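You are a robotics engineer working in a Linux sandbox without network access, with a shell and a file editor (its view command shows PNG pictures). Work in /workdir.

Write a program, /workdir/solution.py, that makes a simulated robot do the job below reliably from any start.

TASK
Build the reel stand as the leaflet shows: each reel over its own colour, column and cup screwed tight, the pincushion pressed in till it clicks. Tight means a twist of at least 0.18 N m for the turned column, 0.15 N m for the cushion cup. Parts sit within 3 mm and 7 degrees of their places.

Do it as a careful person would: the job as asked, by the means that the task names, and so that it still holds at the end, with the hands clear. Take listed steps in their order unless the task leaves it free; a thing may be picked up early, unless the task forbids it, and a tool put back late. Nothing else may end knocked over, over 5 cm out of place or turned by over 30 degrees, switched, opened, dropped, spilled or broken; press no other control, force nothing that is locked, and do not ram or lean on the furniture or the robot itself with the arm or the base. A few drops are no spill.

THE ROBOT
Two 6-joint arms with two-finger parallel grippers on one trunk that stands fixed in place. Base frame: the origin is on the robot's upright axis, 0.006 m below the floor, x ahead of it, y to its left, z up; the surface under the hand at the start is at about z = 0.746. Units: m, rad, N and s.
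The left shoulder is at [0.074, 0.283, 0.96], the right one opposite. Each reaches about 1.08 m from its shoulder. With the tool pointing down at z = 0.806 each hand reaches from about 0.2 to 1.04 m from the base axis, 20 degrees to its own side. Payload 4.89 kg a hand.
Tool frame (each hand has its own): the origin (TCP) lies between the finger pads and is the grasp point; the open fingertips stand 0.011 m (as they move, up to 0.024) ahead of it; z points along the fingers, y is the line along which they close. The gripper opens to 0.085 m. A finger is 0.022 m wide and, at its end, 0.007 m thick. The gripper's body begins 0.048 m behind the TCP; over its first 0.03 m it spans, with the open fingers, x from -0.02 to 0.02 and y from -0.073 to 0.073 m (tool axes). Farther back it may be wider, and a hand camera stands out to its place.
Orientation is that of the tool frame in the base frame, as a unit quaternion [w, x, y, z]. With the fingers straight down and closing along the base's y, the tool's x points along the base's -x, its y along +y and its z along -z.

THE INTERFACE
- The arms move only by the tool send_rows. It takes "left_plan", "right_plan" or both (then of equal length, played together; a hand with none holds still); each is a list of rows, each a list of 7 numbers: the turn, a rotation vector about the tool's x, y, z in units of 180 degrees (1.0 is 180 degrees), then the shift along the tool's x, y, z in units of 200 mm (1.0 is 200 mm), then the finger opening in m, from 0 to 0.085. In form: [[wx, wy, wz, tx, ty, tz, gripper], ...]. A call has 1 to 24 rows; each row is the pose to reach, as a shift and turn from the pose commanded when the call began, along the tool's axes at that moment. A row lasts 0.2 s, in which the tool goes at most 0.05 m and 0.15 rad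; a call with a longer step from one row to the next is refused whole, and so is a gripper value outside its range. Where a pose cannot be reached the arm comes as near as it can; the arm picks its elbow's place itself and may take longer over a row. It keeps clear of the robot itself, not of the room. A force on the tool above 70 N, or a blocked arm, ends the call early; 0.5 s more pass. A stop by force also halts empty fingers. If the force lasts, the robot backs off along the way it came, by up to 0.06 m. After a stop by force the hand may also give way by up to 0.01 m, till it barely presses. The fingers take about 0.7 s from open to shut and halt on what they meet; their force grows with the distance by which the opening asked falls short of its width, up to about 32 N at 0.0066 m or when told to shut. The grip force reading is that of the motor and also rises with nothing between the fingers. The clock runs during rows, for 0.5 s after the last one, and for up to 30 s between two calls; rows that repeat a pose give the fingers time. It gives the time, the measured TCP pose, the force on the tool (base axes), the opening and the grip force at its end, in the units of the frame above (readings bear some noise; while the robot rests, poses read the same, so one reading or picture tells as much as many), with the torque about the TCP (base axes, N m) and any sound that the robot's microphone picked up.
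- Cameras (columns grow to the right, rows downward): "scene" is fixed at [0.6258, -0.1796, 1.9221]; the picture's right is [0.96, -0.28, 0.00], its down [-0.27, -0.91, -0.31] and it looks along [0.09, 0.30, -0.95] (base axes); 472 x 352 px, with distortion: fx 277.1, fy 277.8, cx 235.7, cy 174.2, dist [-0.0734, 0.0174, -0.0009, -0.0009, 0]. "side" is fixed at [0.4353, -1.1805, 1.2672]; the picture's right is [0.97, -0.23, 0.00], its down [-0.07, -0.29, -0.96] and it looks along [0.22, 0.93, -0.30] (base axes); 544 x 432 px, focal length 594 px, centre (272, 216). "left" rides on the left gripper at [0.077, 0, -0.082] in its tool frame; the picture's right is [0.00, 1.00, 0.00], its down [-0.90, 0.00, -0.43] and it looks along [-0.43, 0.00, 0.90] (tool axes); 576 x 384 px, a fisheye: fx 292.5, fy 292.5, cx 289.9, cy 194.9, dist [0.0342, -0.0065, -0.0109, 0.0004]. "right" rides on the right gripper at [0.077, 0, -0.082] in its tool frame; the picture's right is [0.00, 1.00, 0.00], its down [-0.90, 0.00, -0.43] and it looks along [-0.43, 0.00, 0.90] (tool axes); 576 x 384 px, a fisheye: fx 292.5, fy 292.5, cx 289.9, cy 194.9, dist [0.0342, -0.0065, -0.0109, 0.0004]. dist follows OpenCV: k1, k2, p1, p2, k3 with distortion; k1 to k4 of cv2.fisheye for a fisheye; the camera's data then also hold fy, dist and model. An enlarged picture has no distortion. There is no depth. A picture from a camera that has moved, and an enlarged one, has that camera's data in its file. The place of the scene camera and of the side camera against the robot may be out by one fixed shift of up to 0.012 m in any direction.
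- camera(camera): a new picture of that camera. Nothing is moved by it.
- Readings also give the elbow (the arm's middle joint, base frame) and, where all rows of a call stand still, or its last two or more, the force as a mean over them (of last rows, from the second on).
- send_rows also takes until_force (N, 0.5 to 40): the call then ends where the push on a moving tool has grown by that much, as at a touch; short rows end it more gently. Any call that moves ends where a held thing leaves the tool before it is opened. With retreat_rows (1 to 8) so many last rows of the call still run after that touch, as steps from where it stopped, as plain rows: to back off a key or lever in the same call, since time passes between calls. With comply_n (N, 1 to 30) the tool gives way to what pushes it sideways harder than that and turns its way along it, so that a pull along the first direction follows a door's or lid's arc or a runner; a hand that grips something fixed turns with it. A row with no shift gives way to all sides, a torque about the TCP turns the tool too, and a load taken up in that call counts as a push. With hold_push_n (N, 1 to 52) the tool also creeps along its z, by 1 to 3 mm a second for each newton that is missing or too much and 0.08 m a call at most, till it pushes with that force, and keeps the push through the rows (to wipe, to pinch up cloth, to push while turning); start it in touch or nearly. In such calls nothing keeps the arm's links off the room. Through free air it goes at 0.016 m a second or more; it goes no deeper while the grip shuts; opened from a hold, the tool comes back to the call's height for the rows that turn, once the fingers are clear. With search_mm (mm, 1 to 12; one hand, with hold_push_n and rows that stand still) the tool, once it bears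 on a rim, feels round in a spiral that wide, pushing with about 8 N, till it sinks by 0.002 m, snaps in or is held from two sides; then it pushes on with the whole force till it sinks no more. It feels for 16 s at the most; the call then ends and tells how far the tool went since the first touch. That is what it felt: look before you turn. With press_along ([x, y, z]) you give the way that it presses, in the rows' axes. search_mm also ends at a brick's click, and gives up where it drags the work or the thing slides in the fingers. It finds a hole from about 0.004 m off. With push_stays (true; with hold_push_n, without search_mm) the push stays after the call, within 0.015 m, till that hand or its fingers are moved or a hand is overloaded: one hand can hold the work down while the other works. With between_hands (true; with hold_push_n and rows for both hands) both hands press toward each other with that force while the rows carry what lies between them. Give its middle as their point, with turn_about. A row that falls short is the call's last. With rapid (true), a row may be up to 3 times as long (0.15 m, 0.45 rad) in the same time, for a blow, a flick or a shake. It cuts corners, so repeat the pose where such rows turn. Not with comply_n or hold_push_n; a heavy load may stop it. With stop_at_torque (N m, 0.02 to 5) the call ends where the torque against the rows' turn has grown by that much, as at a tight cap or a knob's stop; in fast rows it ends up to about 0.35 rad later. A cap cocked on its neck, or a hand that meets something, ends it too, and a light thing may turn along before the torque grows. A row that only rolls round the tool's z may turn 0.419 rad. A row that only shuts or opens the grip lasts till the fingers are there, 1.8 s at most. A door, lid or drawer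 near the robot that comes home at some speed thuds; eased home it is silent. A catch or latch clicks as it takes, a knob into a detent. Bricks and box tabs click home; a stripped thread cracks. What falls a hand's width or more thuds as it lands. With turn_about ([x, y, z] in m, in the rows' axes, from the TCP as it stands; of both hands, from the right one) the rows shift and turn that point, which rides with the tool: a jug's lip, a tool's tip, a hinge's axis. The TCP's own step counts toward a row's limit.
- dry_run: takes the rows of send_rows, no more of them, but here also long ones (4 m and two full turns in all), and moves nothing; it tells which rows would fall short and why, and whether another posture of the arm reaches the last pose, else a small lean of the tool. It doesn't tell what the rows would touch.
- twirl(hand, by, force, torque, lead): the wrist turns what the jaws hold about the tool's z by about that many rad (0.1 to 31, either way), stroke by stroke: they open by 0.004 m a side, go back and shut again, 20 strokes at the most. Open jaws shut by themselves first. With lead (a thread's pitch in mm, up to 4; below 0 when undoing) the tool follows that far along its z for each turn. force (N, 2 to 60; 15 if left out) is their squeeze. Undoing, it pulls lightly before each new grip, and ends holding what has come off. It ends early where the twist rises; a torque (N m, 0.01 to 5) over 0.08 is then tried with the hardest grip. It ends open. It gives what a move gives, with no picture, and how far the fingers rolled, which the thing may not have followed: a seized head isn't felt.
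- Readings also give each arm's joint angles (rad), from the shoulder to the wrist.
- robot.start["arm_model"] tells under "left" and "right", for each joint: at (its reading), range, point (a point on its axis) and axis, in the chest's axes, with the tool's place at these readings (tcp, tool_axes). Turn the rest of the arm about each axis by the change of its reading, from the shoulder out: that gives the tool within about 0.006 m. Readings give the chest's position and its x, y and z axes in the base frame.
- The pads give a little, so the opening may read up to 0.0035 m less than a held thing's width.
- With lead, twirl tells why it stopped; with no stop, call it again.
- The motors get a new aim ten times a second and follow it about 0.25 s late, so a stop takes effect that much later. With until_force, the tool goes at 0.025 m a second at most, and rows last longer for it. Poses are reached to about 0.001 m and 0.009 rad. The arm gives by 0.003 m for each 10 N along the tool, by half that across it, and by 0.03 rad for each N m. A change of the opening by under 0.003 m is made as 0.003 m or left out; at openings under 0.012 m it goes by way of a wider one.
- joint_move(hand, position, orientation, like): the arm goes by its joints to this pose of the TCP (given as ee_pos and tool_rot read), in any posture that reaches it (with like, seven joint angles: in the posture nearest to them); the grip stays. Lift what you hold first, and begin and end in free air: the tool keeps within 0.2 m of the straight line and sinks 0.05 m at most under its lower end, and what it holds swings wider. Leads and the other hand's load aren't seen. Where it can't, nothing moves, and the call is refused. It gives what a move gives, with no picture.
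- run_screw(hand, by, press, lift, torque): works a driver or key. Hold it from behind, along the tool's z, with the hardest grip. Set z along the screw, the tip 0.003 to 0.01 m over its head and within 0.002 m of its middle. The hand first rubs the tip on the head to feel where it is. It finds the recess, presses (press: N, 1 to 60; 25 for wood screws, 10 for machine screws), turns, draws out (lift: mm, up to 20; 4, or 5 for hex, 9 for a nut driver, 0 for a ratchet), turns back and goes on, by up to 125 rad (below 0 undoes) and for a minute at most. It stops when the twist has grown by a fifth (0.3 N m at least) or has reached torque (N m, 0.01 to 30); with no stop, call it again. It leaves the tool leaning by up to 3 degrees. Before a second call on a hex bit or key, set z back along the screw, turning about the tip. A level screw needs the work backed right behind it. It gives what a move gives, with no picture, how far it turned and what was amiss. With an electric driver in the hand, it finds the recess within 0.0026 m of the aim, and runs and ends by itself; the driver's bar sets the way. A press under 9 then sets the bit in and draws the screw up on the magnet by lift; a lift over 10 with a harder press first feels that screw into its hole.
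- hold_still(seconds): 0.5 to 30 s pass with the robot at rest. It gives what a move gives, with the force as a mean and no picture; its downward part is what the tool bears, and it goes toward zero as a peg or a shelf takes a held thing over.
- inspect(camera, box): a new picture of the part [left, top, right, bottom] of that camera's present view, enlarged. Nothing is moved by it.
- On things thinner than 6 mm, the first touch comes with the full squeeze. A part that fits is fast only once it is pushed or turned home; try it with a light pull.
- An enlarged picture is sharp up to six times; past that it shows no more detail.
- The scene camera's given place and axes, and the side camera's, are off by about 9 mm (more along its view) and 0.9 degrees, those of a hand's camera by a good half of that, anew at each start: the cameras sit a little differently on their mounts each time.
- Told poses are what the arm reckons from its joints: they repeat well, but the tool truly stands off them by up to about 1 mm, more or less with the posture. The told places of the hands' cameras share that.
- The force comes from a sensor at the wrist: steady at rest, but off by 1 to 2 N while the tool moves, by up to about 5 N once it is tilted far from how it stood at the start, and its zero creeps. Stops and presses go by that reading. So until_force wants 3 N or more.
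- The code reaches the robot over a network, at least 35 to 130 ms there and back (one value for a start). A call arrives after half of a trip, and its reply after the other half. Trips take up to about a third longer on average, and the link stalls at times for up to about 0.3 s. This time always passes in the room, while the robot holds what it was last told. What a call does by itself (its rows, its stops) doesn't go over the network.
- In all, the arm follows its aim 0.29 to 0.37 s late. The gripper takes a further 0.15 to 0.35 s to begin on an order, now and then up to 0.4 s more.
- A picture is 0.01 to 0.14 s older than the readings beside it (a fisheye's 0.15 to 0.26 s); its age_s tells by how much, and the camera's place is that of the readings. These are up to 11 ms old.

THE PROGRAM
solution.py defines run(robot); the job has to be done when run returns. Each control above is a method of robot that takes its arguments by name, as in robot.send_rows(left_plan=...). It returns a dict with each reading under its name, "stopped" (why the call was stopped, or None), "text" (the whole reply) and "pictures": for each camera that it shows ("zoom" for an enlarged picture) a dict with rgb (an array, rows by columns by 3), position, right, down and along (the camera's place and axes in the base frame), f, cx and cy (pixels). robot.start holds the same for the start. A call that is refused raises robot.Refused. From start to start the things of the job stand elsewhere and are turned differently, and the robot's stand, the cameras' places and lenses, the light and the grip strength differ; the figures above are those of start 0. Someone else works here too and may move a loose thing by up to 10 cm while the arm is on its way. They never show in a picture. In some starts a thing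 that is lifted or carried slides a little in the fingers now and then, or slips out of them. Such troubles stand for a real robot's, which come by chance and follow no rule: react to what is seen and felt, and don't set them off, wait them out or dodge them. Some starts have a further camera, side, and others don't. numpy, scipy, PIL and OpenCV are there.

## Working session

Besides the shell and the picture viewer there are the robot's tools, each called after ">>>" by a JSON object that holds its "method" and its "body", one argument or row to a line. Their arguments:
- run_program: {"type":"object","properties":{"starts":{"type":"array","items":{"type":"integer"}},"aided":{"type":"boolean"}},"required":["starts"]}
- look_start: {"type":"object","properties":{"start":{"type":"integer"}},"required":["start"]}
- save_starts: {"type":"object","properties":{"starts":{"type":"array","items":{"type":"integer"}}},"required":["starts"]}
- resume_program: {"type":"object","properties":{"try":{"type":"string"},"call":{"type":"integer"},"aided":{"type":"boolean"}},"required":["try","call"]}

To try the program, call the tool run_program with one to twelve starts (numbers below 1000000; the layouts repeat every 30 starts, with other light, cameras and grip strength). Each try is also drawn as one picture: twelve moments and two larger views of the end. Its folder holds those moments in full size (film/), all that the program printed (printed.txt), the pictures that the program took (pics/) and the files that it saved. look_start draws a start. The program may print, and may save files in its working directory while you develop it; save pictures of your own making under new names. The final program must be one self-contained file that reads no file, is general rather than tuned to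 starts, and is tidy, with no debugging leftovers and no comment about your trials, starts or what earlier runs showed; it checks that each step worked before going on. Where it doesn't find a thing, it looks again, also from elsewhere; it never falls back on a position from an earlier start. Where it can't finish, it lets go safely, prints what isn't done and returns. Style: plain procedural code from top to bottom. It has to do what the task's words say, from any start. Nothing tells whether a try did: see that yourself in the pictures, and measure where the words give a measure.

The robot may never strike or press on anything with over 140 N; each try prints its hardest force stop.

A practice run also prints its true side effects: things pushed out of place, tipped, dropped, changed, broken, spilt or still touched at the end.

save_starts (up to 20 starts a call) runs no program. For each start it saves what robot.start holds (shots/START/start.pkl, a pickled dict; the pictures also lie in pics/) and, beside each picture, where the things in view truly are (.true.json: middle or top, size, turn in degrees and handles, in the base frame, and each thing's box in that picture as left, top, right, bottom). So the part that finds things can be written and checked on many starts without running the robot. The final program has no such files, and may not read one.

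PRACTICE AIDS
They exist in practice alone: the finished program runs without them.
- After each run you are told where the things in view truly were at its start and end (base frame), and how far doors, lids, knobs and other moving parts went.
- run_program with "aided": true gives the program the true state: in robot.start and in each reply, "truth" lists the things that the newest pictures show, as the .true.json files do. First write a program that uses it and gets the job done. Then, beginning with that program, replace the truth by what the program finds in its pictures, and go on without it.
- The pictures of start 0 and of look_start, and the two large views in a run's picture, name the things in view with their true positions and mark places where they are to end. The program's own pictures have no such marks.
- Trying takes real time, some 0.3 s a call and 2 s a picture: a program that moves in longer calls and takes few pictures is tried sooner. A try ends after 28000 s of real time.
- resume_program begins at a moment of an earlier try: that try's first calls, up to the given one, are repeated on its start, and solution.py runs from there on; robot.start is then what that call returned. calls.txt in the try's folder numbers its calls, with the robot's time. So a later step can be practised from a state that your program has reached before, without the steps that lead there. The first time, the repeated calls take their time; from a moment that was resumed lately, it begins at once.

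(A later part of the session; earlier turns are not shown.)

```bash
cd /workdir && wc -l dev/*.py && cat dev/p0_shapes.py
```

```text
    62 dev/base0.py
    13 dev/data.py
     4 dev/embed.py
    18 dev/fake.py
    79 dev/geo0.py
    26 dev/hough.py
    17 dev/lib.py
    13 dev/mont.py
   310 dev/p0_shapes.py
   237 dev/p1_arms.py
   155 dev/p2_pictures.py
    68 dev/p3_fit.py
   156 dev/p4_search.py
   217 dev/p5_handling.py
   290 dev/p6_job.py
    82 dev/prof.py
    11 dev/prof_init.py
    80 dev/sim.py
     8 dev/truth.py
    93 dev/x_debug.py
    76 dev/x_exp.py
    36 dev/x_proxy.py
    20 dev/x_survey.py
  2071 total
"""Builds the reel stand: foot, washer, tier, column, pins, reels, dish, cup, pincushion.

Every part is a turned shape. Its pose is found by fitting that shape's edges to enlarged
pictures of the hand cameras. Poses are 4 x 4 matrices in the base frame; a part's frame has
its origin in the middle of its underside and z along its axis.
"""
import functools
import itertools
import re

import cv2
import numpy as np
from numpy.lib.stride_tricks import sliding_window_view
from scipy.spatial.transform import Rotation

MM = 0.001
UP = np.array([0.0, 0.0, 1.0])
SIDE = {"left": 1, "right": -1}
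COLOURS = ("blue", "green", "yellow", "red")
PINS = ("first pin", "second pin", "third pin", "fourth pin")
REELS = tuple(colour + " reel" for colour in COLOURS)
PARTS = ("foot", "washer", "tier", "column") + PINS + REELS + ("dish", "cup", "pincushion")

# Half sections as (radius, height) in mm, and the material of each face between two corners:
# iron, brass, wood, cream, thread, velvet, or "-" where the colour tells nothing.
PROFILES = {
    "foot": ([(0, 0), (55.6, 0), (55.6, 6.3), (54, 8.7), (43.8, 12), (26.6, 16.2), (21.9, 22),
              (3.8, 22), (3.8, 69.3), (3, 71), (0, 71)], "iiiiiiibbb"),
    "washer": ([(4.5, 1), (5.4, 0), (15.9, 0), (16.9, 1), (16.9, 8), (15.9, 9), (5.4, 9),
                (4.5, 8), (4.5, 1)], "bbbbbbb-"),
    "tier": ([(4.4, 0), (72.6, 0), (75.6, 3), (75.6, 10), (72.6, 13), (18.9, 13), (15, 16),
              (15, 27), (13.9, 28), (5.3, 28), (4.4, 27), (4.4, 0)], "wwwwwwwww--"),
    "column": ([(0, 0), (13.9, 0), (13.9, 12), (8.9, 17), (13.4, 28), (13.4, 42), (8.9, 54),
                (12.9, 60), (12.9, 66), (2.9, 66), (2.9, 78.6), (2, 80), (0, 80)], "wwwwwwwwwbbb"),
    "pin": ([(0, 0), (2, 0), (2.9, 1.2), (2.9, 10), (6.4, 10), (6.4, 12), (2.9, 12), (2.9, 50.5),
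             (1.4, 54), (0, 54)], "bbbbbbbbb"),
    "reel": ([(3.5, 1.3), (5.2, 0), (12.4, 0), (14.5, 0), (15, 3), (14.1, 3.8), (14.1, 30.2),
              (15, 31), (14.5, 34), (12.4, 34), (5.2, 34), (3.5, 32.7), (3.5, 1.3)], "ctcc-t-cctc-"),
    "dish": ([(3.5, 0), (25.4, 0), (27.9, 3), (27.9, 13), (25.3, 13), (24.4, 5), (4.4, 5),
              (3.5, 4), (3.5, 0)], "bbbbbbb-"),
    "cup": ([(0, 0), (11.9, 0), (11.9, 15), (20.9, 24), (20.9, 36), (17.4, 36), (16.4, 35),
             (16.4, 27), (0, 27)], "wwwwwwww"),
    "pincushion": ([(0, 0), (14.7, 0), (15.9, 1.3), (15.9, 11), (21.4, 13.3), (23, 18.7),
                    (22.9, 24.5), (18.9, 31.4), (10, 35), (0, 36)], "cccvvvvvv"),
}
SMOOTH_CORNERS = {"column": (4, 5), "pincushion": (4, 5, 6, 7, 8)}
SAME_BOTH_WAYS_UP = ("washer", "reel")
# Angles in degrees between a part's axis and the vertical at which it may be found resting.
RESTING_TILTS = {
    "foot": (0, 10), "washer": (0, 20, 34), "tier": (0,), "column": (0, 91), "pin": (0, 95),
    "reel": (0, 20, 90), "dish": (0, 14, 180), "cup": (0, 20, 70, 180),
    "pincushion": (0, 20, 69, 150, 180),
}
SET_DOWN_TILTS = {"column": (0, 91), "pin": (95,), "reel": (0, 90), "dish": (0, 70), "cup": (0, 70, 90),
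                  "pincushion": (0, 69, 90)}
# Where the pads hold a part, in mm: its width there, the height, the fingertips' depth past it.
GRIPS = {
    "foot": (7.6, 55, 15), "washer": (33.8, 5, 3), "tier": (30, 22, 5), "column": (26.8, 38, 7),
    "pin": (5.8, 40, 9), "reel": (29, 20, 7), "dish": (55.8, 8, 5), "cup": (41.8, 30, 7),
    "pincushion": (45, 22, 6),
}
# The part on which a part sits, and in mm: how high, and by how much higher it begins to go in.
SEATS = {
    "washer": ("foot", 22, 49), "tier": ("foot", 31, 40), "column": ("tier", 28, 12),
    "pin": ("tier", 3, 10), "reel": ("pin", 12, 42), "dish": ("column", 66, 14),
    "cup": ("column", 71, 9), "pincushion": ("cup", 27, 10),
}
TIGHTENING_TORQUES = {"column": 0.25, "cup": 0.22}
SPOTS = 51.7 * MM * np.array([[1, 0, 0], [0, 1, 0], [-1, 0, 0], [0, -1, 0]]) + 13 * MM * UP

# Boxes as (low corner, high corner) in the board's frame: origin in the middle of its top,
# x across it away from the robot.
BOARD = ((-0.135, -0.42, -0.05), (0.135, 0.42, 0.0))
RIM = 0.006
PIN_BLOCK = ((0.03, -0.22, -0.05), (0.11, -0.14, 0.0118))
BLOCK_HOLES = np.array([(x, y, 0.002) for x in (0.045, 0.095) for y in (-0.155, -0.205)])
TABLE = ((-0.24, -0.6, -0.8), (0.6, 0.6, -0.01))
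KEEP_OUT = (((0.22, -0.6, -0.1), (0.6, 0.3, 0.05)), ((0.32, 0.1, -0.1), (0.7, 0.7, 0.4)),
            ((0.01, 0.62, -0.8), (1.5, 1.5, 1.5)), ((-2.0, 0.96, -0.8), (2.0, 2.0, 1.5)))
ROUGH_BOARD_HEIGHT = 0.752

# Expected errors of a pose before a fit: about x, y and z in rad, then along them in m.
LOOSE = (0.1, 0.1, 0.1, 0.01, 0.01, 0.004)
LEVEL = (0.003, 0.003, 0.1, 0.03, 0.03, 0.002)
SNUG = (0.02, 0.02, 0.02, 0.001, 0.001, 0.001)
FOUND = 0.33
DOWN = np.diag([-1.0, 1.0, -1.0])
TOOL_LENGTH = 0.242
FINGER_ROOM = 0.012
HEADROOM = 0.055
CLEAR_VIEW = np.array([-0.28, 0.0, 0.96])

state = {}


# ---------------------------------------------------------------- geometry

def unit(v):
    return v / np.maximum(np.linalg.norm(v, axis=-1, keepdims=True), 1e-12)


def dot(a, b):
    return (a * b).sum(-1)


def angle_between(a, b):
    return np.degrees(np.arccos(np.clip(dot(a, b), -1, 1)))


def frame(rotation=np.eye(3), origin=np.zeros(3)):
    count = np.broadcast_shapes(np.shape(rotation)[:-2], np.shape(origin)[:-1])
    pose = np.zeros(count + (4, 4))
    pose[..., :3, :3], pose[..., :3, 3], pose[..., 3, 3] = rotation, origin, 1
    return pose


def turn(vector):
    vector = np.asarray(vector, float)
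    return Rotation.from_rotvec(vector.reshape(-1, 3)).as_matrix().reshape(vector.shape + (3,))


def turn_vector(rotation):
    return Rotation.from_matrix(rotation).as_rotvec()


def spins(count):
    return turn(np.outer(np.arange(count) * 2 * np.pi / count, UP))


def tip_over(start, end):
    """The shortest rotation that takes one direction to another."""
    axis = unit(np.cross(start, end) + [1e-9, 0, 0])
    return turn(axis * np.radians(angle_between(start, end))[..., None])


def directions(tilt, count):
    return spins(count) @ np.array([np.sin(np.radians(tilt)), 0, np.cos(np.radians(tilt))])


def shifted(pose, shift):
    return frame(pose[..., :3, :3], pose[..., :3, 3] + shift)


def to_base(pose, points):
    if pose.ndim == 2:
        return points @ pose[:3, :3].T + pose[:3, 3]
    return points @ pose[:, :3, :3].transpose(0, 2, 1) + pose[:, None, :3, 3]


def to_local(pose, points):
    return (points - pose[:3, 3]) @ pose[:3, :3]


def box_distance(box, points):
    outside = np.maximum(box[0] - points, points - box[1])
    return np.linalg.norm(np.maximum(outside, 0), axis=-1) + np.minimum(outside.max(-1), 0)


def box_hides(box, points, eye):
    crossings = (np.array(box)[:, None] - points) / (eye - points + 1e-12)
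    enter, leave = crossings.min(0).max(-1), crossings.max(0).min(-1)
    return (enter < leave) & (leave > 0.005)


# ---------------------------------------------------------------- the parts' shapes

def circle(radius, height, count):
    outward = directions(90, count)
    return outward * radius + height * UP, outward


def flat_ring(centre, radius):
    points, out = circle(radius, 0, int(16 + 1800 * radius))
    return np.c_[points + centre, np.cross(UP, out), [[*UP, *UP, 1]] * len(points)]


def make_shape(kind):
    """Edge circles, surface samples, a bounding point set and a distance map of one part."""
    profile, materials = np.array(PROFILES[kind][0]) * MM, PROFILES[kind][1]
    faces = np.diff(profile, axis=0)
    normals = unit(np.c_[faces[:, 1], -faces[:, 0]])
    rims, skin, skin_materials = [], [], []
    for i in range(1, len(profile) - 1):
        points, out = circle(*profile[i], int(16 + 1800 * profile[i, 0]))
        before, after = (out * n[0] + UP * n[1] for n in normals[i - 1:i + 1])
        sharp = np.full(len(points), i not in SMOOTH_CORNERS.get(kind, ()))
        rims.append(np.c_[points, np.cross(UP, out), before, after, sharp])
    for spot in SPOTS if kind == "tier" else ():
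        rims += [flat_ring(spot, 19.3 * MM), flat_ring(spot, 9 * MM), flat_ring(spot - MM * UP, 3.2 * MM)]
    height, radius = profile[:, 1].max(), profile[:, 0].max()
    gap = max(radius / 8, 1.5 * MM)
    for corner, face, normal, material in zip(profile, faces, normals, materials):
        rings = int(np.linalg.norm(face) / gap + 0.5) if material != "-" else 0
        for r, z in corner + np.outer(np.arange(rings) + 0.5, face) / max(rings, 1):
            points, out = circle(r, z, int(3 + 4 * r / gap))
            skin.append(np.c_[points, out * normal[0] + UP * normal[1]])
            skin_materials += material * len(points)
    corners = profile[cv2.convexHull(profile.astype("f4"), returnPoints=False).ravel()]
    hull = np.vstack([circle(r, z, int(6 + 300 * r))[0] for r, z in corners if r > 0])
    section = np.ones((1200, 800), "u1")
    cv2.fillPoly(section, [np.round(profile * 4000 + [0, 400]).astype("i4")], 0)
    distance = cv2.distanceTransform(section, cv2.DIST_L2, 0) / 4000
    return {"profile": profile, "faces": faces, "normals": normals, "rims": np.vstack(rims),
            "skin": np.vstack(skin), "materials": np.array(skin_materials), "hull": hull,
            "distance": distance, "height": height, "radius": radius,
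            "size": np.linalg.norm(profile - [0, height / 2], axis=1).max()}


def make_board_shape():
    """The top edges of the board, of its wooden rim, of the pin block and of the pins' collars."""
    rims = [flat_ring(hole + 12 * MM * UP, 6.4 * MM) for hole in BLOCK_HOLES]
    for (low, high), inset in ((BOARD, 0.3 * MM), (BOARD, RIM), (PIN_BLOCK, 0)):
        centre, half = np.add(low, high) / 2, np.subtract(high, low) / 2
        for out in directions(90, 4):
            along = np.cross(UP, out)
            for step in np.arange(RIM - abs(along @ half), abs(along @ half) - RIM, 4 * MM):
                rims.append([*(centre + (out + UP) * half - out * inset + along * step), *along, *UP, *UP, 1])
    no_faces = np.zeros((0, 2))
    return {"rims": np.vstack(rims), "profile": no_faces, "faces": no_faces, "normals": no_faces, "height": 0}


SHAPES = {kind: make_shape(kind) for kind in PROFILES} | {"board": make_board_shape()}


def kind_of(name):
    return name.split()[-1]


def shape_of(name):
    return SHAPES[kind_of(name)]


def middle(name, pose):
    return pose[..., :3, 3] + pose[..., :3, 2] * shape_of(name)["height"] / 2


def pose_about(name, rotation, centre):
    return frame(rotation, centre - rotation[..., 2] * shape_of(name)["height"] / 2)


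def tilt_of(pose):
    return angle_between(pose[..., :3, 2], UP)


def part_distance(name, pose, points):
    local = to_local(pose, points) * 4000
    column = np.minimum(np.hypot(local[..., 0], local[..., 1]) + 0.5, 799).astype(int)
    return shape_of(name)["distance"][np.clip(local[..., 2] + 400.5, 0, 1199).astype(int), column]


def part_hides(name, pose, points, eye):
    """Which of the points' lines of sight run through one of the part's conical faces."""
    shape = shape_of(name)
    points, corner, face = to_local(pose, points), shape["profile"][:-1].T, shape["faces"].T
    sight = unit(to_local(pose, eye) - points)
    nr, nz = shape["normals"].T
    k, m = nr * corner[0] + nz * (corner[1] - points[:, 2:]), nz * sight[:, 2:]
    ss, ps, pp = (dot(a[:, :2], b[:, :2])[:, None]
                  for a, b in ((sight, sight), (points, sight), (points, points)))
    a, b, c = nr ** 2 * ss - m * m + 1e-15, nr ** 2 * ps + k * m, nr ** 2 * pp - k * k
    root = np.sqrt(np.maximum(b * b - a * c, 0))
    t = np.stack([root - b, -root - b]) / a
    r = np.sqrt(np.maximum(pp + 2 * ps * t + ss * t * t, 0)) - corner[0]
    z = points[:, 2:] + t * sight[:, 2:] - corner[1]
    along = (r * face[0] + z * face[1]) / (face ** 2).sum(0)
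    return ((t > 0.3 * MM) & (along >= 0) & (along <= 1) & (abs(r * nr + z * nz) < 1e-6)).any((0, 2))


def part_edges(name, pose, eye):
    """Points and tangents of the creases and the silhouette that show from the eye."""
    shape, local_eye = shape_of(name), to_local(pose, eye)
    rims = shape["rims"]
    before, after = (dot(rims[:, i:i + 3], local_eye - rims[:, :3]) > 0 for i in (6, 9))
    edges = [rims[np.where(rims[:, 12] > 0, before | after, before != after), :6]]
    span, bearing = np.hypot(*local_eye[:2]), np.arctan2(local_eye[1], local_eye[0])
    for corner, face, (nr, nz) in zip(shape["profile"], shape["faces"], shape["normals"]):
        graze = nr * corner[0] - nz * (local_eye[2] - corner[1])
        count = int(np.hypot(*face) / (1.2 * MM))
        if count and abs(graze) < abs(nr * span):
            section = corner + np.outer((np.arange(count) + 0.5) / count, face)
            for angle in bearing + np.arccos(graze / (nr * span)) * np.array([-1, 1]):
                plane = np.array([[np.cos(angle), np.sin(angle), 0], UP])
                edges.append(np.hstack([section @ plane, np.tile(unit(face @ plane), (count, 1))]))
    edges = np.vstack(edges)
    points, tangents = to_base(pose, edges[:, :3]), edges[:, 3:] @ pose[:3, :3].T
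    shown = ~part_hides(name, pose, points, eye)
    return points[shown], tangents[shown]


def ground_height(points):
    board = state["board"]
    local = to_local(board, points)[..., :2]
    tops = [np.where(((local > low[:2]) & (local < high[:2])).all(-1), high[2], TABLE[1][2])
            for low, high in (BOARD, PIN_BLOCK)]
    heights = board[2, 3] + np.maximum(*tops)
    if "tier" in state["built"]:
        tier = state["things"]["tier"]
        x, y, z = to_local(tier, points).T
        heights[(np.hypot(x, y) < SHAPES["tier"]["radius"]) & (z > 5 * MM)] = tier[2, 3] + SPOTS[0, 2]
    return heights


def resting(name, pose):
    """The pose raised or lowered till the part touches what is under it; a pin stands in a hole."""
    hull = to_base(pose, shape_of(name)["hull"])
    if kind_of(name) == "pin" and tilt_of(pose) < 20:
        hull = hull[hull[:, 2] > pose[2, 3] + 5 * MM]
    return shifted(pose, (ground_height(hull) - hull[:, 2]).max() * UP)
```

```bash
cd /workdir && cat dev/p1_arms.py && cat dev/x_debug.py
```

```text
# ---------------------------------------------------------------- the arms

def command(tool, **arguments):
    try:
        state["reading"] = getattr(state["robot"], tool)(**arguments)
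    except state["robot"].Refused:
        state["reading"] = dict(state["reading"], stopped="refused", text="", pictures={})
    state["sounds"] += re.findall("heard: (.*)", state["reading"]["text"])
    return state["reading"]


def read(hand, what):
    return np.array(state["reading"][hand + "_" + what])


def tool_pose(hand):
    w, x, y, z = read(hand, "tool_rot")
    return frame(Rotation.from_quat([x, y, z, w]).as_matrix(), read(hand, "ee_pos"))


def park_pose(hand):
    return frame(DOWN, np.array([0.36, 0.44 * SIDE[hand], 1.06]))


def fingertip(opening):
    """How far the fingertips stand ahead of the TCP; they swing on links of 57 mm."""
    return np.sqrt(0.057 ** 2 - (opening / 2 - 0.0061) ** 2) - 0.0338


def hand_spheres(opening):
    """The gripper and its camera as spheres (x, y, z, radius) in the tool frame."""
    half, tip = opening / 2 / MM, fingertip(opening) / MM
    finger = [(x, half + 3.5, tip - z, 3.5) for x in (-7.5, 0, 7.5) for z in (3.5, 13, 24)]
    finger += [(x, half + y, tip - 0.5, 0.5) for x in (-10.5, 10.5) for y in (0.5, 6.5)]
    finger += [(x, half + 8, tip - z, 7) for x in (-4, 4) for z in (13, 23, 33)]
    finger += [(x, half + 8, tip - 45, 8) for x in (-12, 12)]
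    finger += [(0, half + 21, tip - 52, 14), (0, half / 2 + 41, tip / 2 - 66, 14), (0, 57, -80, 16),
               (0, 12, -68, 20)]
    body = [(0, 0, -105, 41), (0, 0, -145, 44), (0, 0, -185, 48), (83, 0, -96, 23),
            (55, 0, -112, 13), (-50, 0, -85, 18), (-50, 0, -105, 18)]
    return np.vstack([finger, np.multiply(finger, (1, -1, 1, 1)), body]) * MM


def arm_layout(hand, poses):
    """The arm's posture at these tool poses: its links as spheres, the wrist's roll, the direction
    from which the roll counts, and the room left (m) before the arm is stretched or folded."""
    side, along = SIDE[hand], poses[:, :3, 2]
    shoulder = np.array([0.06, 0.42 * side, 0.96])
    wrist = poses[:, :3, 3] - TOOL_LENGTH * along
    x, y, _ = (wrist - shoulder).T
    heading = np.arctan2(y, x) + side * np.arcsin(np.minimum(0.134 / np.hypot(x, y), 1))
    ahead = np.c_[np.cos(heading), np.sin(heading), 0 * heading]
    across = np.cross(UP, ahead)
    back = unit(np.cross(across, along))
    bend = wrist + 0.1 * back
    forward, rise = dot(bend - shoulder, ahead), (bend - shoulder)[:, 2]
    span = np.hypot(forward, rise)
    slope = np.arctan2(rise, forward) + np.arccos(np.minimum((0.0285 + span ** 2) / (0.85 * span), 1))
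    elbow = shoulder + 0.425 * (ahead * np.cos(slope)[:, None] + UP * np.sin(slope)[:, None])
    forearm_end = bend + 0.127 * side * across
    centres = [wrist, bend, forearm_end, elbow - 0.13 * side * across]
    centres += [forearm_end + (elbow - forearm_end) * k / 5 for k in range(1, 6)]
    radii = np.tile([0.066, 0.064, 0.064, 0.08, 0.05, 0.05, 0.05, 0.05, 0.07], (len(poses), 1))
    roll = np.arctan2(dot(np.cross(back, poses[:, :3, 0]), along), dot(back, poses[:, :3, 0]))
    room = np.min([0.808 - span, span - 0.19, wrist[:, 0] - 0.25, 0.2 * (2.9 - abs(roll)),
                   0.3 * (0.92 - abs(dot(along, across)))], axis=0)
    return np.dstack([np.stack(centres, 1), radii]), roll, back, room


def sphere_clearance(spheres, ignore=()):
    """For each row of spheres, the least distance to the room and the parts."""
    centres, radii = spheres[..., :3], spheres[..., 3]
    distance = np.full(radii.shape, 0.2)
    if "board" in state:
        local = to_local(state["board"], centres)
        for box in (BOARD, PIN_BLOCK, TABLE) + KEEP_OUT:
            distance = np.minimum(distance, box_distance(box, local))
    for name, pose in state["things"].items():
        offset = centres - middle(name, pose)
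        near = dot(offset, offset) < (shape_of(name)["size"] + radii + 0.03) ** 2
        if name not in ignore and near.any():
            distance[near] = np.minimum(distance[near], part_distance(name, pose, centres[near]))
    return (distance - radii).min(-1)


def placed_spheres(poses, spheres):
    return np.dstack([to_base(poses, spheres[:, :3]), np.tile(spheres[:, 3], (len(poses), 1))])


def gap_between(spheres, others):
    offsets = spheres[:, :, None, :3] - others[:, None, :, :3]
    return (np.sqrt(dot(offsets, offsets)) - spheres[:, :, None, 3] - others[:, None, :, 3]).min((1, 2))


def bulk(hand, poses):
    """The arm with its hand and any load, as a few large spheres."""
    rough_hand = np.array([[0, 0, -0.01, 0.08], [0.03, 0, -0.11, 0.08]])
    return np.hstack([arm_layout(hand, poses)[0], placed_spheres(poses, rough_hand)])


def clearance(hand, poses, spheres, ignore=()):
    """The free distance round the hand's spheres and the arm at each pose; -1 where out of reach."""
    arm, _, _, room = arm_layout(hand, poses)
    other, = set(SIDE) - {hand}
    free = np.full(len(poses), -1.0)
    reached = room > 0
    if reached.any():
        gripper, arm = placed_spheres(poses[reached], spheres), arm[reached]
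        free[reached] = np.min([
            sphere_clearance(gripper, ignore), sphere_clearance(arm) - 0.01,
            gap_between(gripper[:, -7:], arm[:, [2, 4, 5, 6]]),
            gap_between(bulk(hand, poses[reached]), bulk(other, park_pose(other)[None])) - 0.02], axis=0)
    return free


def headroom(poses, spheres):
    """By how much the hand's spheres stay above any part that may lie about unnoticed."""
    lowest = (to_base(poses, spheres[:, :3])[..., 2] - spheres[:, 3]).min(1)
    return lowest - HEADROOM - (state["board"][2, 3] if "board" in state else ROUGH_BOARD_HEIGHT)


def sweep(hand, ends, detour, uprighting):
    """Poses from one end to the other with the wrist going straight and rolling evenly, save that
    the middle is shifted by the detour and the tool is turned toward upright there."""
    share = np.linspace(0, 1, 41)[:, None]
    weights, bulge = np.hstack([1 - share, share]), 1 - (2 * share - 1) ** 4
    along = unit(weights @ ends[:, :3, 2] - uprighting * bulge * UP)
    points = weights @ (ends[:, :3, 3] - TOOL_LENGTH * ends[:, :3, 2]) + TOOL_LENGTH * along
    points[:, 2] = weights @ ends[:, 2, 3]
    points += bulge * detour
    roll = weights @ arm_layout(hand, ends)[1][:, None]
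    back = arm_layout(hand, frame(tip_over(UP, along), points))[2]
    x_axis = back * np.cos(roll) + np.cross(along, back) * np.sin(roll)
    return frame(np.dstack([x_axis, np.cross(along, x_axis), along]), points)


def paths(hand, ends, spheres):
    """Ever higher paths between two poses: up, across and down, or in an arc drawn in toward the arm."""
    share = np.linspace(0, 0.9, 10)[:, None]
    inward = unit((park_pose(hand) - ends.mean(0))[:3, 3] * [1, 1, 0])
    for extra, (top, whole, arc, uprighting) in itertools.product(
            np.arange(0, 0.3, 0.02), ((1, 0, 0, 0), (1, 0.5, 0, 0), (0, 0, 1, 0), (0, 0, 1, 1))):
        across = sweep(hand, ends, arc * extra * (UP + inward), uprighting)
        heights = across[:, 2, 3]
        level = max((heights - headroom(across, spheres)).max() - arc * extra, heights.min()) + top * extra
        lifts = np.maximum(level - heights, whole * extra)[:, None] * UP
        yield np.concatenate([shifted(ends[0], lifts[0] * share), shifted(across, lifts),
                              shifted(ends[1], lifts[-1] * share[::-1])])


def route(hand, goal):
    """The first free path from the tool's pose to the goal, or None."""
    ends, spheres = np.array([tool_pose(hand), goal]), hand_spheres(state["opening"][hand])
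    if hand in state["held"]:
        name, hold = state["held"][hand]
        load = np.pad(to_base(hold, shape_of(name)["hull"]), ((0, 0), (0, 1)))
        spheres = np.vstack([load, hand_spheres(GRIPS[kind_of(name)][0] * MM)])
    at_ends = clearance(hand, ends, spheres)
    for margin in (0.012, 0.004):
        for path in paths(hand, ends, spheres):
            from_ends = np.linalg.norm(path[:, None, :3, 3] - ends[:, :3, 3], axis=-1)
            wanted = np.where(from_ends > 0.04, margin, at_ends - 0.002 + 0.05 * from_ends).min(1)
            if (clearance(hand, path, spheres) >= np.minimum(wanted, margin)).all():
                return path
    return None


def send(hand, poses, **options):
    """Sends tool poses as rows, counted from the pose that the tool has now."""
    start = tool_pose(hand)
    for first in range(0, len(poses), 24):
        steps = np.linalg.inv(start) @ np.array(poses[first:first + 24])
        rows = np.c_[turn_vector(steps[:, :3, :3]) / np.pi, steps[:, :3, 3] / 0.2,
                     np.full(len(steps), state["opening"][hand])]
        stopped = command("send_rows", **{hand + "_plan": rows.tolist()}, **options)["stopped"]
        if stopped:
            return stopped
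        start = start @ steps[-1]
    return None


def follow(hand, path, step=0.045, **options):
    """Runs along a path, easing in and out, and settles. Gives the reason if it was stopped."""
    turns = turn_vector(path[:-1, :3, :3].transpose(0, 2, 1) @ path[1:, :3, :3])
    shifts = np.diff(path[:, :3, 3], axis=0)
    spans = np.maximum(np.linalg.norm(turns, axis=1) / 0.14, np.linalg.norm(shifts, axis=1) / step) + 1e-6
    marks = np.r_[0, np.cumsum(spans)]
    pace = np.r_[0.4, np.ones(max(int(np.ceil(marks[-1] - 1.15)), 0)), 0.55, 0.2, 0]
    reached = np.cumsum(pace) / pace.sum() * marks[-1]
    leg = np.minimum(np.searchsorted(marks, reached) - 1, len(spans) - 1)
    share = ((reached - marks[leg]) / spans[leg])[:, None]
    return send(hand, frame(path[leg, :3, :3] @ turn(turns[leg] * share),
                            path[leg, :3, 3] + shifts[leg] * share), **options)


def go_straight(hand, goal, step=0.02, **options):
    return follow(hand, np.array([tool_pose(hand), goal]), step, **options)


def set_fingers(hand, opening):
    if opening != state["opening"][hand]:
        state["opening"][hand] = float(opening)
        send(hand, [tool_pose(hand)] * 6)


def arrived(hand, goal, tolerance=0.004):
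    """Whether the tool is at the goal. A goal that it failed to reach is shunned from then on."""
    left = np.linalg.inv(goal) @ tool_pose(hand)
    there = np.linalg.norm(left[:3, 3]) < tolerance and np.linalg.norm(turn_vector(left[:3, :3])) < 0.06
    if not there:
        state["failures"].append(goal)
    return there


def strain(hand, poses):
    """A cost for tool poses near the end of the arm's reach, over on the other arm's side, or like
    those at which something has failed."""
    room = arm_layout(hand, poses)[3]
    wrist_across = -SIDE[hand] * (poses[:, 1, 3] - TOOL_LENGTH * poses[:, 1, 2])
    cost = np.where(room > 0.004, 200 * np.maximum(0.03 - room, 0), np.inf) + 60 * np.maximum(wrist_across - 0.08, 0)
    for failed in state["failures"]:
        unlike = (poses - failed)[:, :3] / [0.5, 0.5, 0.5, 0.012]
        cost += 25 * np.exp(-(unlike ** 2).sum((1, 2)))
    return cost


def travel(hand, goal):
    """Moves through free air, with the other arm parked. Tells whether the tool got there."""
    if state["working"] not in (None, hand):
        travel(state["working"], park_pose(state["working"]))
    state["working"] = hand
    path = route(hand, goal)
    if path is not None:
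        follow(hand, path)
    return arrived(hand, goal)




import pickle, time, traceback
np.set_printoptions(suppress=True, linewidth=200, precision=1)
LOG = open('log.txt', 'w'); TRUTH = {}; NOTES = []; KEEP = []
def log(*a):
    print('[%d %.0f]' % (Proxy.n, state['reading']['clock']), *a, file=LOG, flush=True)
def note(s): NOTES.append('%s@%d' % (s, Proxy.n)); log('NOTE', s)
class Proxy:
    n = 0
    def __init__(s, robot):
        s.r = robot; s.start = robot.start; s.Refused = robot.Refused; s.note(robot.start)
    def note(s, r):
        for k in set(t['name'] for t in r.get('truth') or []):
            TRUTH[k.split()[-1]] = [t for t in r['truth'] if t['name'] == k]
    def __getattr__(s, tool):
        def call(**a):
            try: r = getattr(s.r, tool)(**a)
            except s.Refused as e: note('REFUSED'); log(tool, str(e)[:300]); raise
            Proxy.n += 1; s.note(r); state['reading'] = r
            opts = {k: v for k, v in a.items() if not k.endswith('_plan') and k not in ('seconds', 'hand', 'press_along')}
            if r['stopped'] or 'heard' in r['text'] or (opts and tool not in ('inspect', 'camera')):
                h = a.get('hand') or ('left' if 'left_plan' in a else 'right' if 'right_plan' in a else state['working'])
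                extra = ' | '.join(l for l in r['text'].split('\n') if l.strip() and not l.startswith(('left_', 'right_', 'chest', 'clock', 'truth', 'left joints', 'right joints', 'stops so far')))
                extra = re.sub(r'; the commanded pose[^|]*|stopped in row \d+( \(\w+ hand\))?: ', '', extra).replace('the force on the tool changed by as much as was asked', 'touch')
                log('     ', tool[:5], *opts.values(), 'p', np.array(r[h + '_ee_pos']) * 1e3, 'F', np.array(r[h + '_wrist_force']), 'o', r[h + '_opening'], 'STOP' * bool(r['stopped']), extra[:500])
                if r['stopped'] and not opts: note('STOP:' + extra[:28])
                for snd in re.findall('heard: (.*)', r['text']):
                    if 'snap' not in snd: note(snd[:20])
            return r
        return call
def err(name, pose):
    if kind_of(name) not in TRUTH: return 'at %s tilt %.1f' % (middle(name, pose) * 1e3, tilt_of(pose))
    t = min(TRUTH[kind_of(name)], key=lambda t: np.linalg.norm(middle(name, pose) - t['centre']))
    return 'at %s err %s tilt %.1f/%s' % ((middle(name, pose) * 1e3).round(), (middle(name, pose) - t['centre']) * 1e3, tilt_of(pose), t.get('tilt'))
def snapshot():
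    return {k: (v.copy() if hasattr(v, 'copy') else v) for k, v in state.items() if k not in ('robot', 'reading', 'lens')}
def wrap(name, before=None, after=None):
    f = globals()[name]
    def g(*a, **k):
        b = before(*a, **k) if before else None
        r = f(*a, **k)
        if after: after(r, b, *a, **k)
        return r
    globals()[name] = g
LAST = {}
def a_enlarge(r, b, *a):
    for v in r: KEEP.append(dict(n=Proxy.n, state=snapshot(), truth=dict(TRUTH), view=dict(v, blurred={}, rgb=cv2.imencode('.jpg', v['rgb'], [1, 95])[1])))
wrap('enlarge', after=a_enlarge)
wrap('refit', after=lambda r, b, name, *a, **k: LAST.setdefault(name, []).append(r[0]))
wrap('fit', after=lambda r, b, name, *a, **k: LAST.setdefault('fit', []).append(r[1]))
def clear(*a): LAST.clear()
def a_examine(r, b, name, hands):
    log('examine', name, state['working'], '%.2f' % max(LAST.get(name, [0])), err(name, state['things'][name]))
    if not r: note('unseen ' + name)
wrap('examine', clear, a_examine)
def off(n): return (state['things'][n] - seat_of(n)[1])[:3, 3] * 1e3 if n != 'foot' else ''
def a_check(r, b, hand):
    n = state['built'][-1]
    log('stand', hand, ' '.join('%02.0f' % (100 * LAST.get(k, [0])[-1]) for k in state['built']), n, 'off', off(n), err(n, state['things'][n]), 'moved', (state['things']['foot'] - b)[:3, 3] * 1e3)
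    if n not in r: note('notonstand ' + n)
wrap('check_stand', lambda h: clear() or state['things']['foot'], a_check)
def a_hold(r, b, hand):
    name, hold = state['held'][hand]; d = (middle(name, hold) - middle(name, b)) * 1e3; a = angle_between(hold[:3, 2], b[:3, 2])
    log('  hold', r, ' '.join('%.2f' % q[0] for q in LAST.get('fit', [])), 'o', read(hand, 'opening'), 'moved', d, '%.1f' % a, err(name, tool_pose(hand) @ hold))
    if not r: note('lost ' + name)
    elif np.linalg.norm(d) > 3.5 or a > 7: note('slid %s %.0f %.0f' % (name, np.linalg.norm(d), a))
wrap('measure_hold', lambda h: clear() or state['held'][h][1], a_hold)
def b_move(name, plan):
    g = np.linalg.inv(plan['start']) @ plan['tool']; w, h, _ = np.array(GRIPS[kind_of(name)]) * MM
    log('move', name, plan['hand'], 'pitch %.0f lean %.0f' % (angle_between(g[:3, 2], -UP), angle_between(plan['tool'][:3, 2], -UP)), 'pad', (to_local(g, h * UP) - fingertip(w) * UP)[::2] * 1e3, 'to', plan['goal'][1][:3, 3] * 1e3, 'T%.0f' % tilt_of(plan['goal'][1]), 'entry', plan['goal'][2])
wrap('move_part', b_move, lambda r, b, name, plan: r or note('movefail ' + name))
wrap('reach_round', clear, lambda r, b, hand, name, tool: log('  reach', r, ['%.2f' % q[0] for q in LAST.get('fit', [])], (tool_pose(hand) - tool)[:3, 3] * 1e3))
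def a_lower(r, b, hand, goal, entry):
    log('  lower', r, ((tool_pose(hand) @ state['held'][hand][1]) - goal)[:3, 3] * 1e3)
    if not r: note('lowerfail ' + state['held'][hand][0])
wrap('lower', after=a_lower)
wrap('route', after=lambda r, b, *a: r is None and log('  noroute'))
wrap('calibrate', clear, lambda r, b, hand: log('calibrate', hand, r, (LAST.get('fit', [0])[-1] * 100), err('foot', state['things']['foot'])))
wrap('seek', after=lambda r, b, name: note('seek %s %s' % (name, r)))
wrap('make_room', after=lambda r, b, name: note('room %s %s' % (name, r)))
def a_stock(r, b, *a):
    log('stock', 'missing', [n for n in PARTS if n not in state['things']], 'new', ' '.join('%s%sT%.0f' % (n[:4], (to_local(state['board'], middle(n, p))[:2] * 100).round().astype(int), tilt_of(p)) for n, p in state['things'].items() if b.get(n) is not p))
wrap('take_stock', lambda *a: dict(state['things']), a_stock)
def b_build(name):
    log('BUILD', name); pickle.dump(dict(snapshot(), lens=state['lens']), open('state%d.pkl' % Proxy.n, 'wb'))
wrap('build', b_build)
_run = run
def run(robot):
    try: _run(Proxy(robot))
    except Exception: print(traceback.format_exc()[-600:])
    print('; '.join(NOTES)[:600])
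    pickle.dump(KEEP, open('keep.pkl', 'wb'))
```

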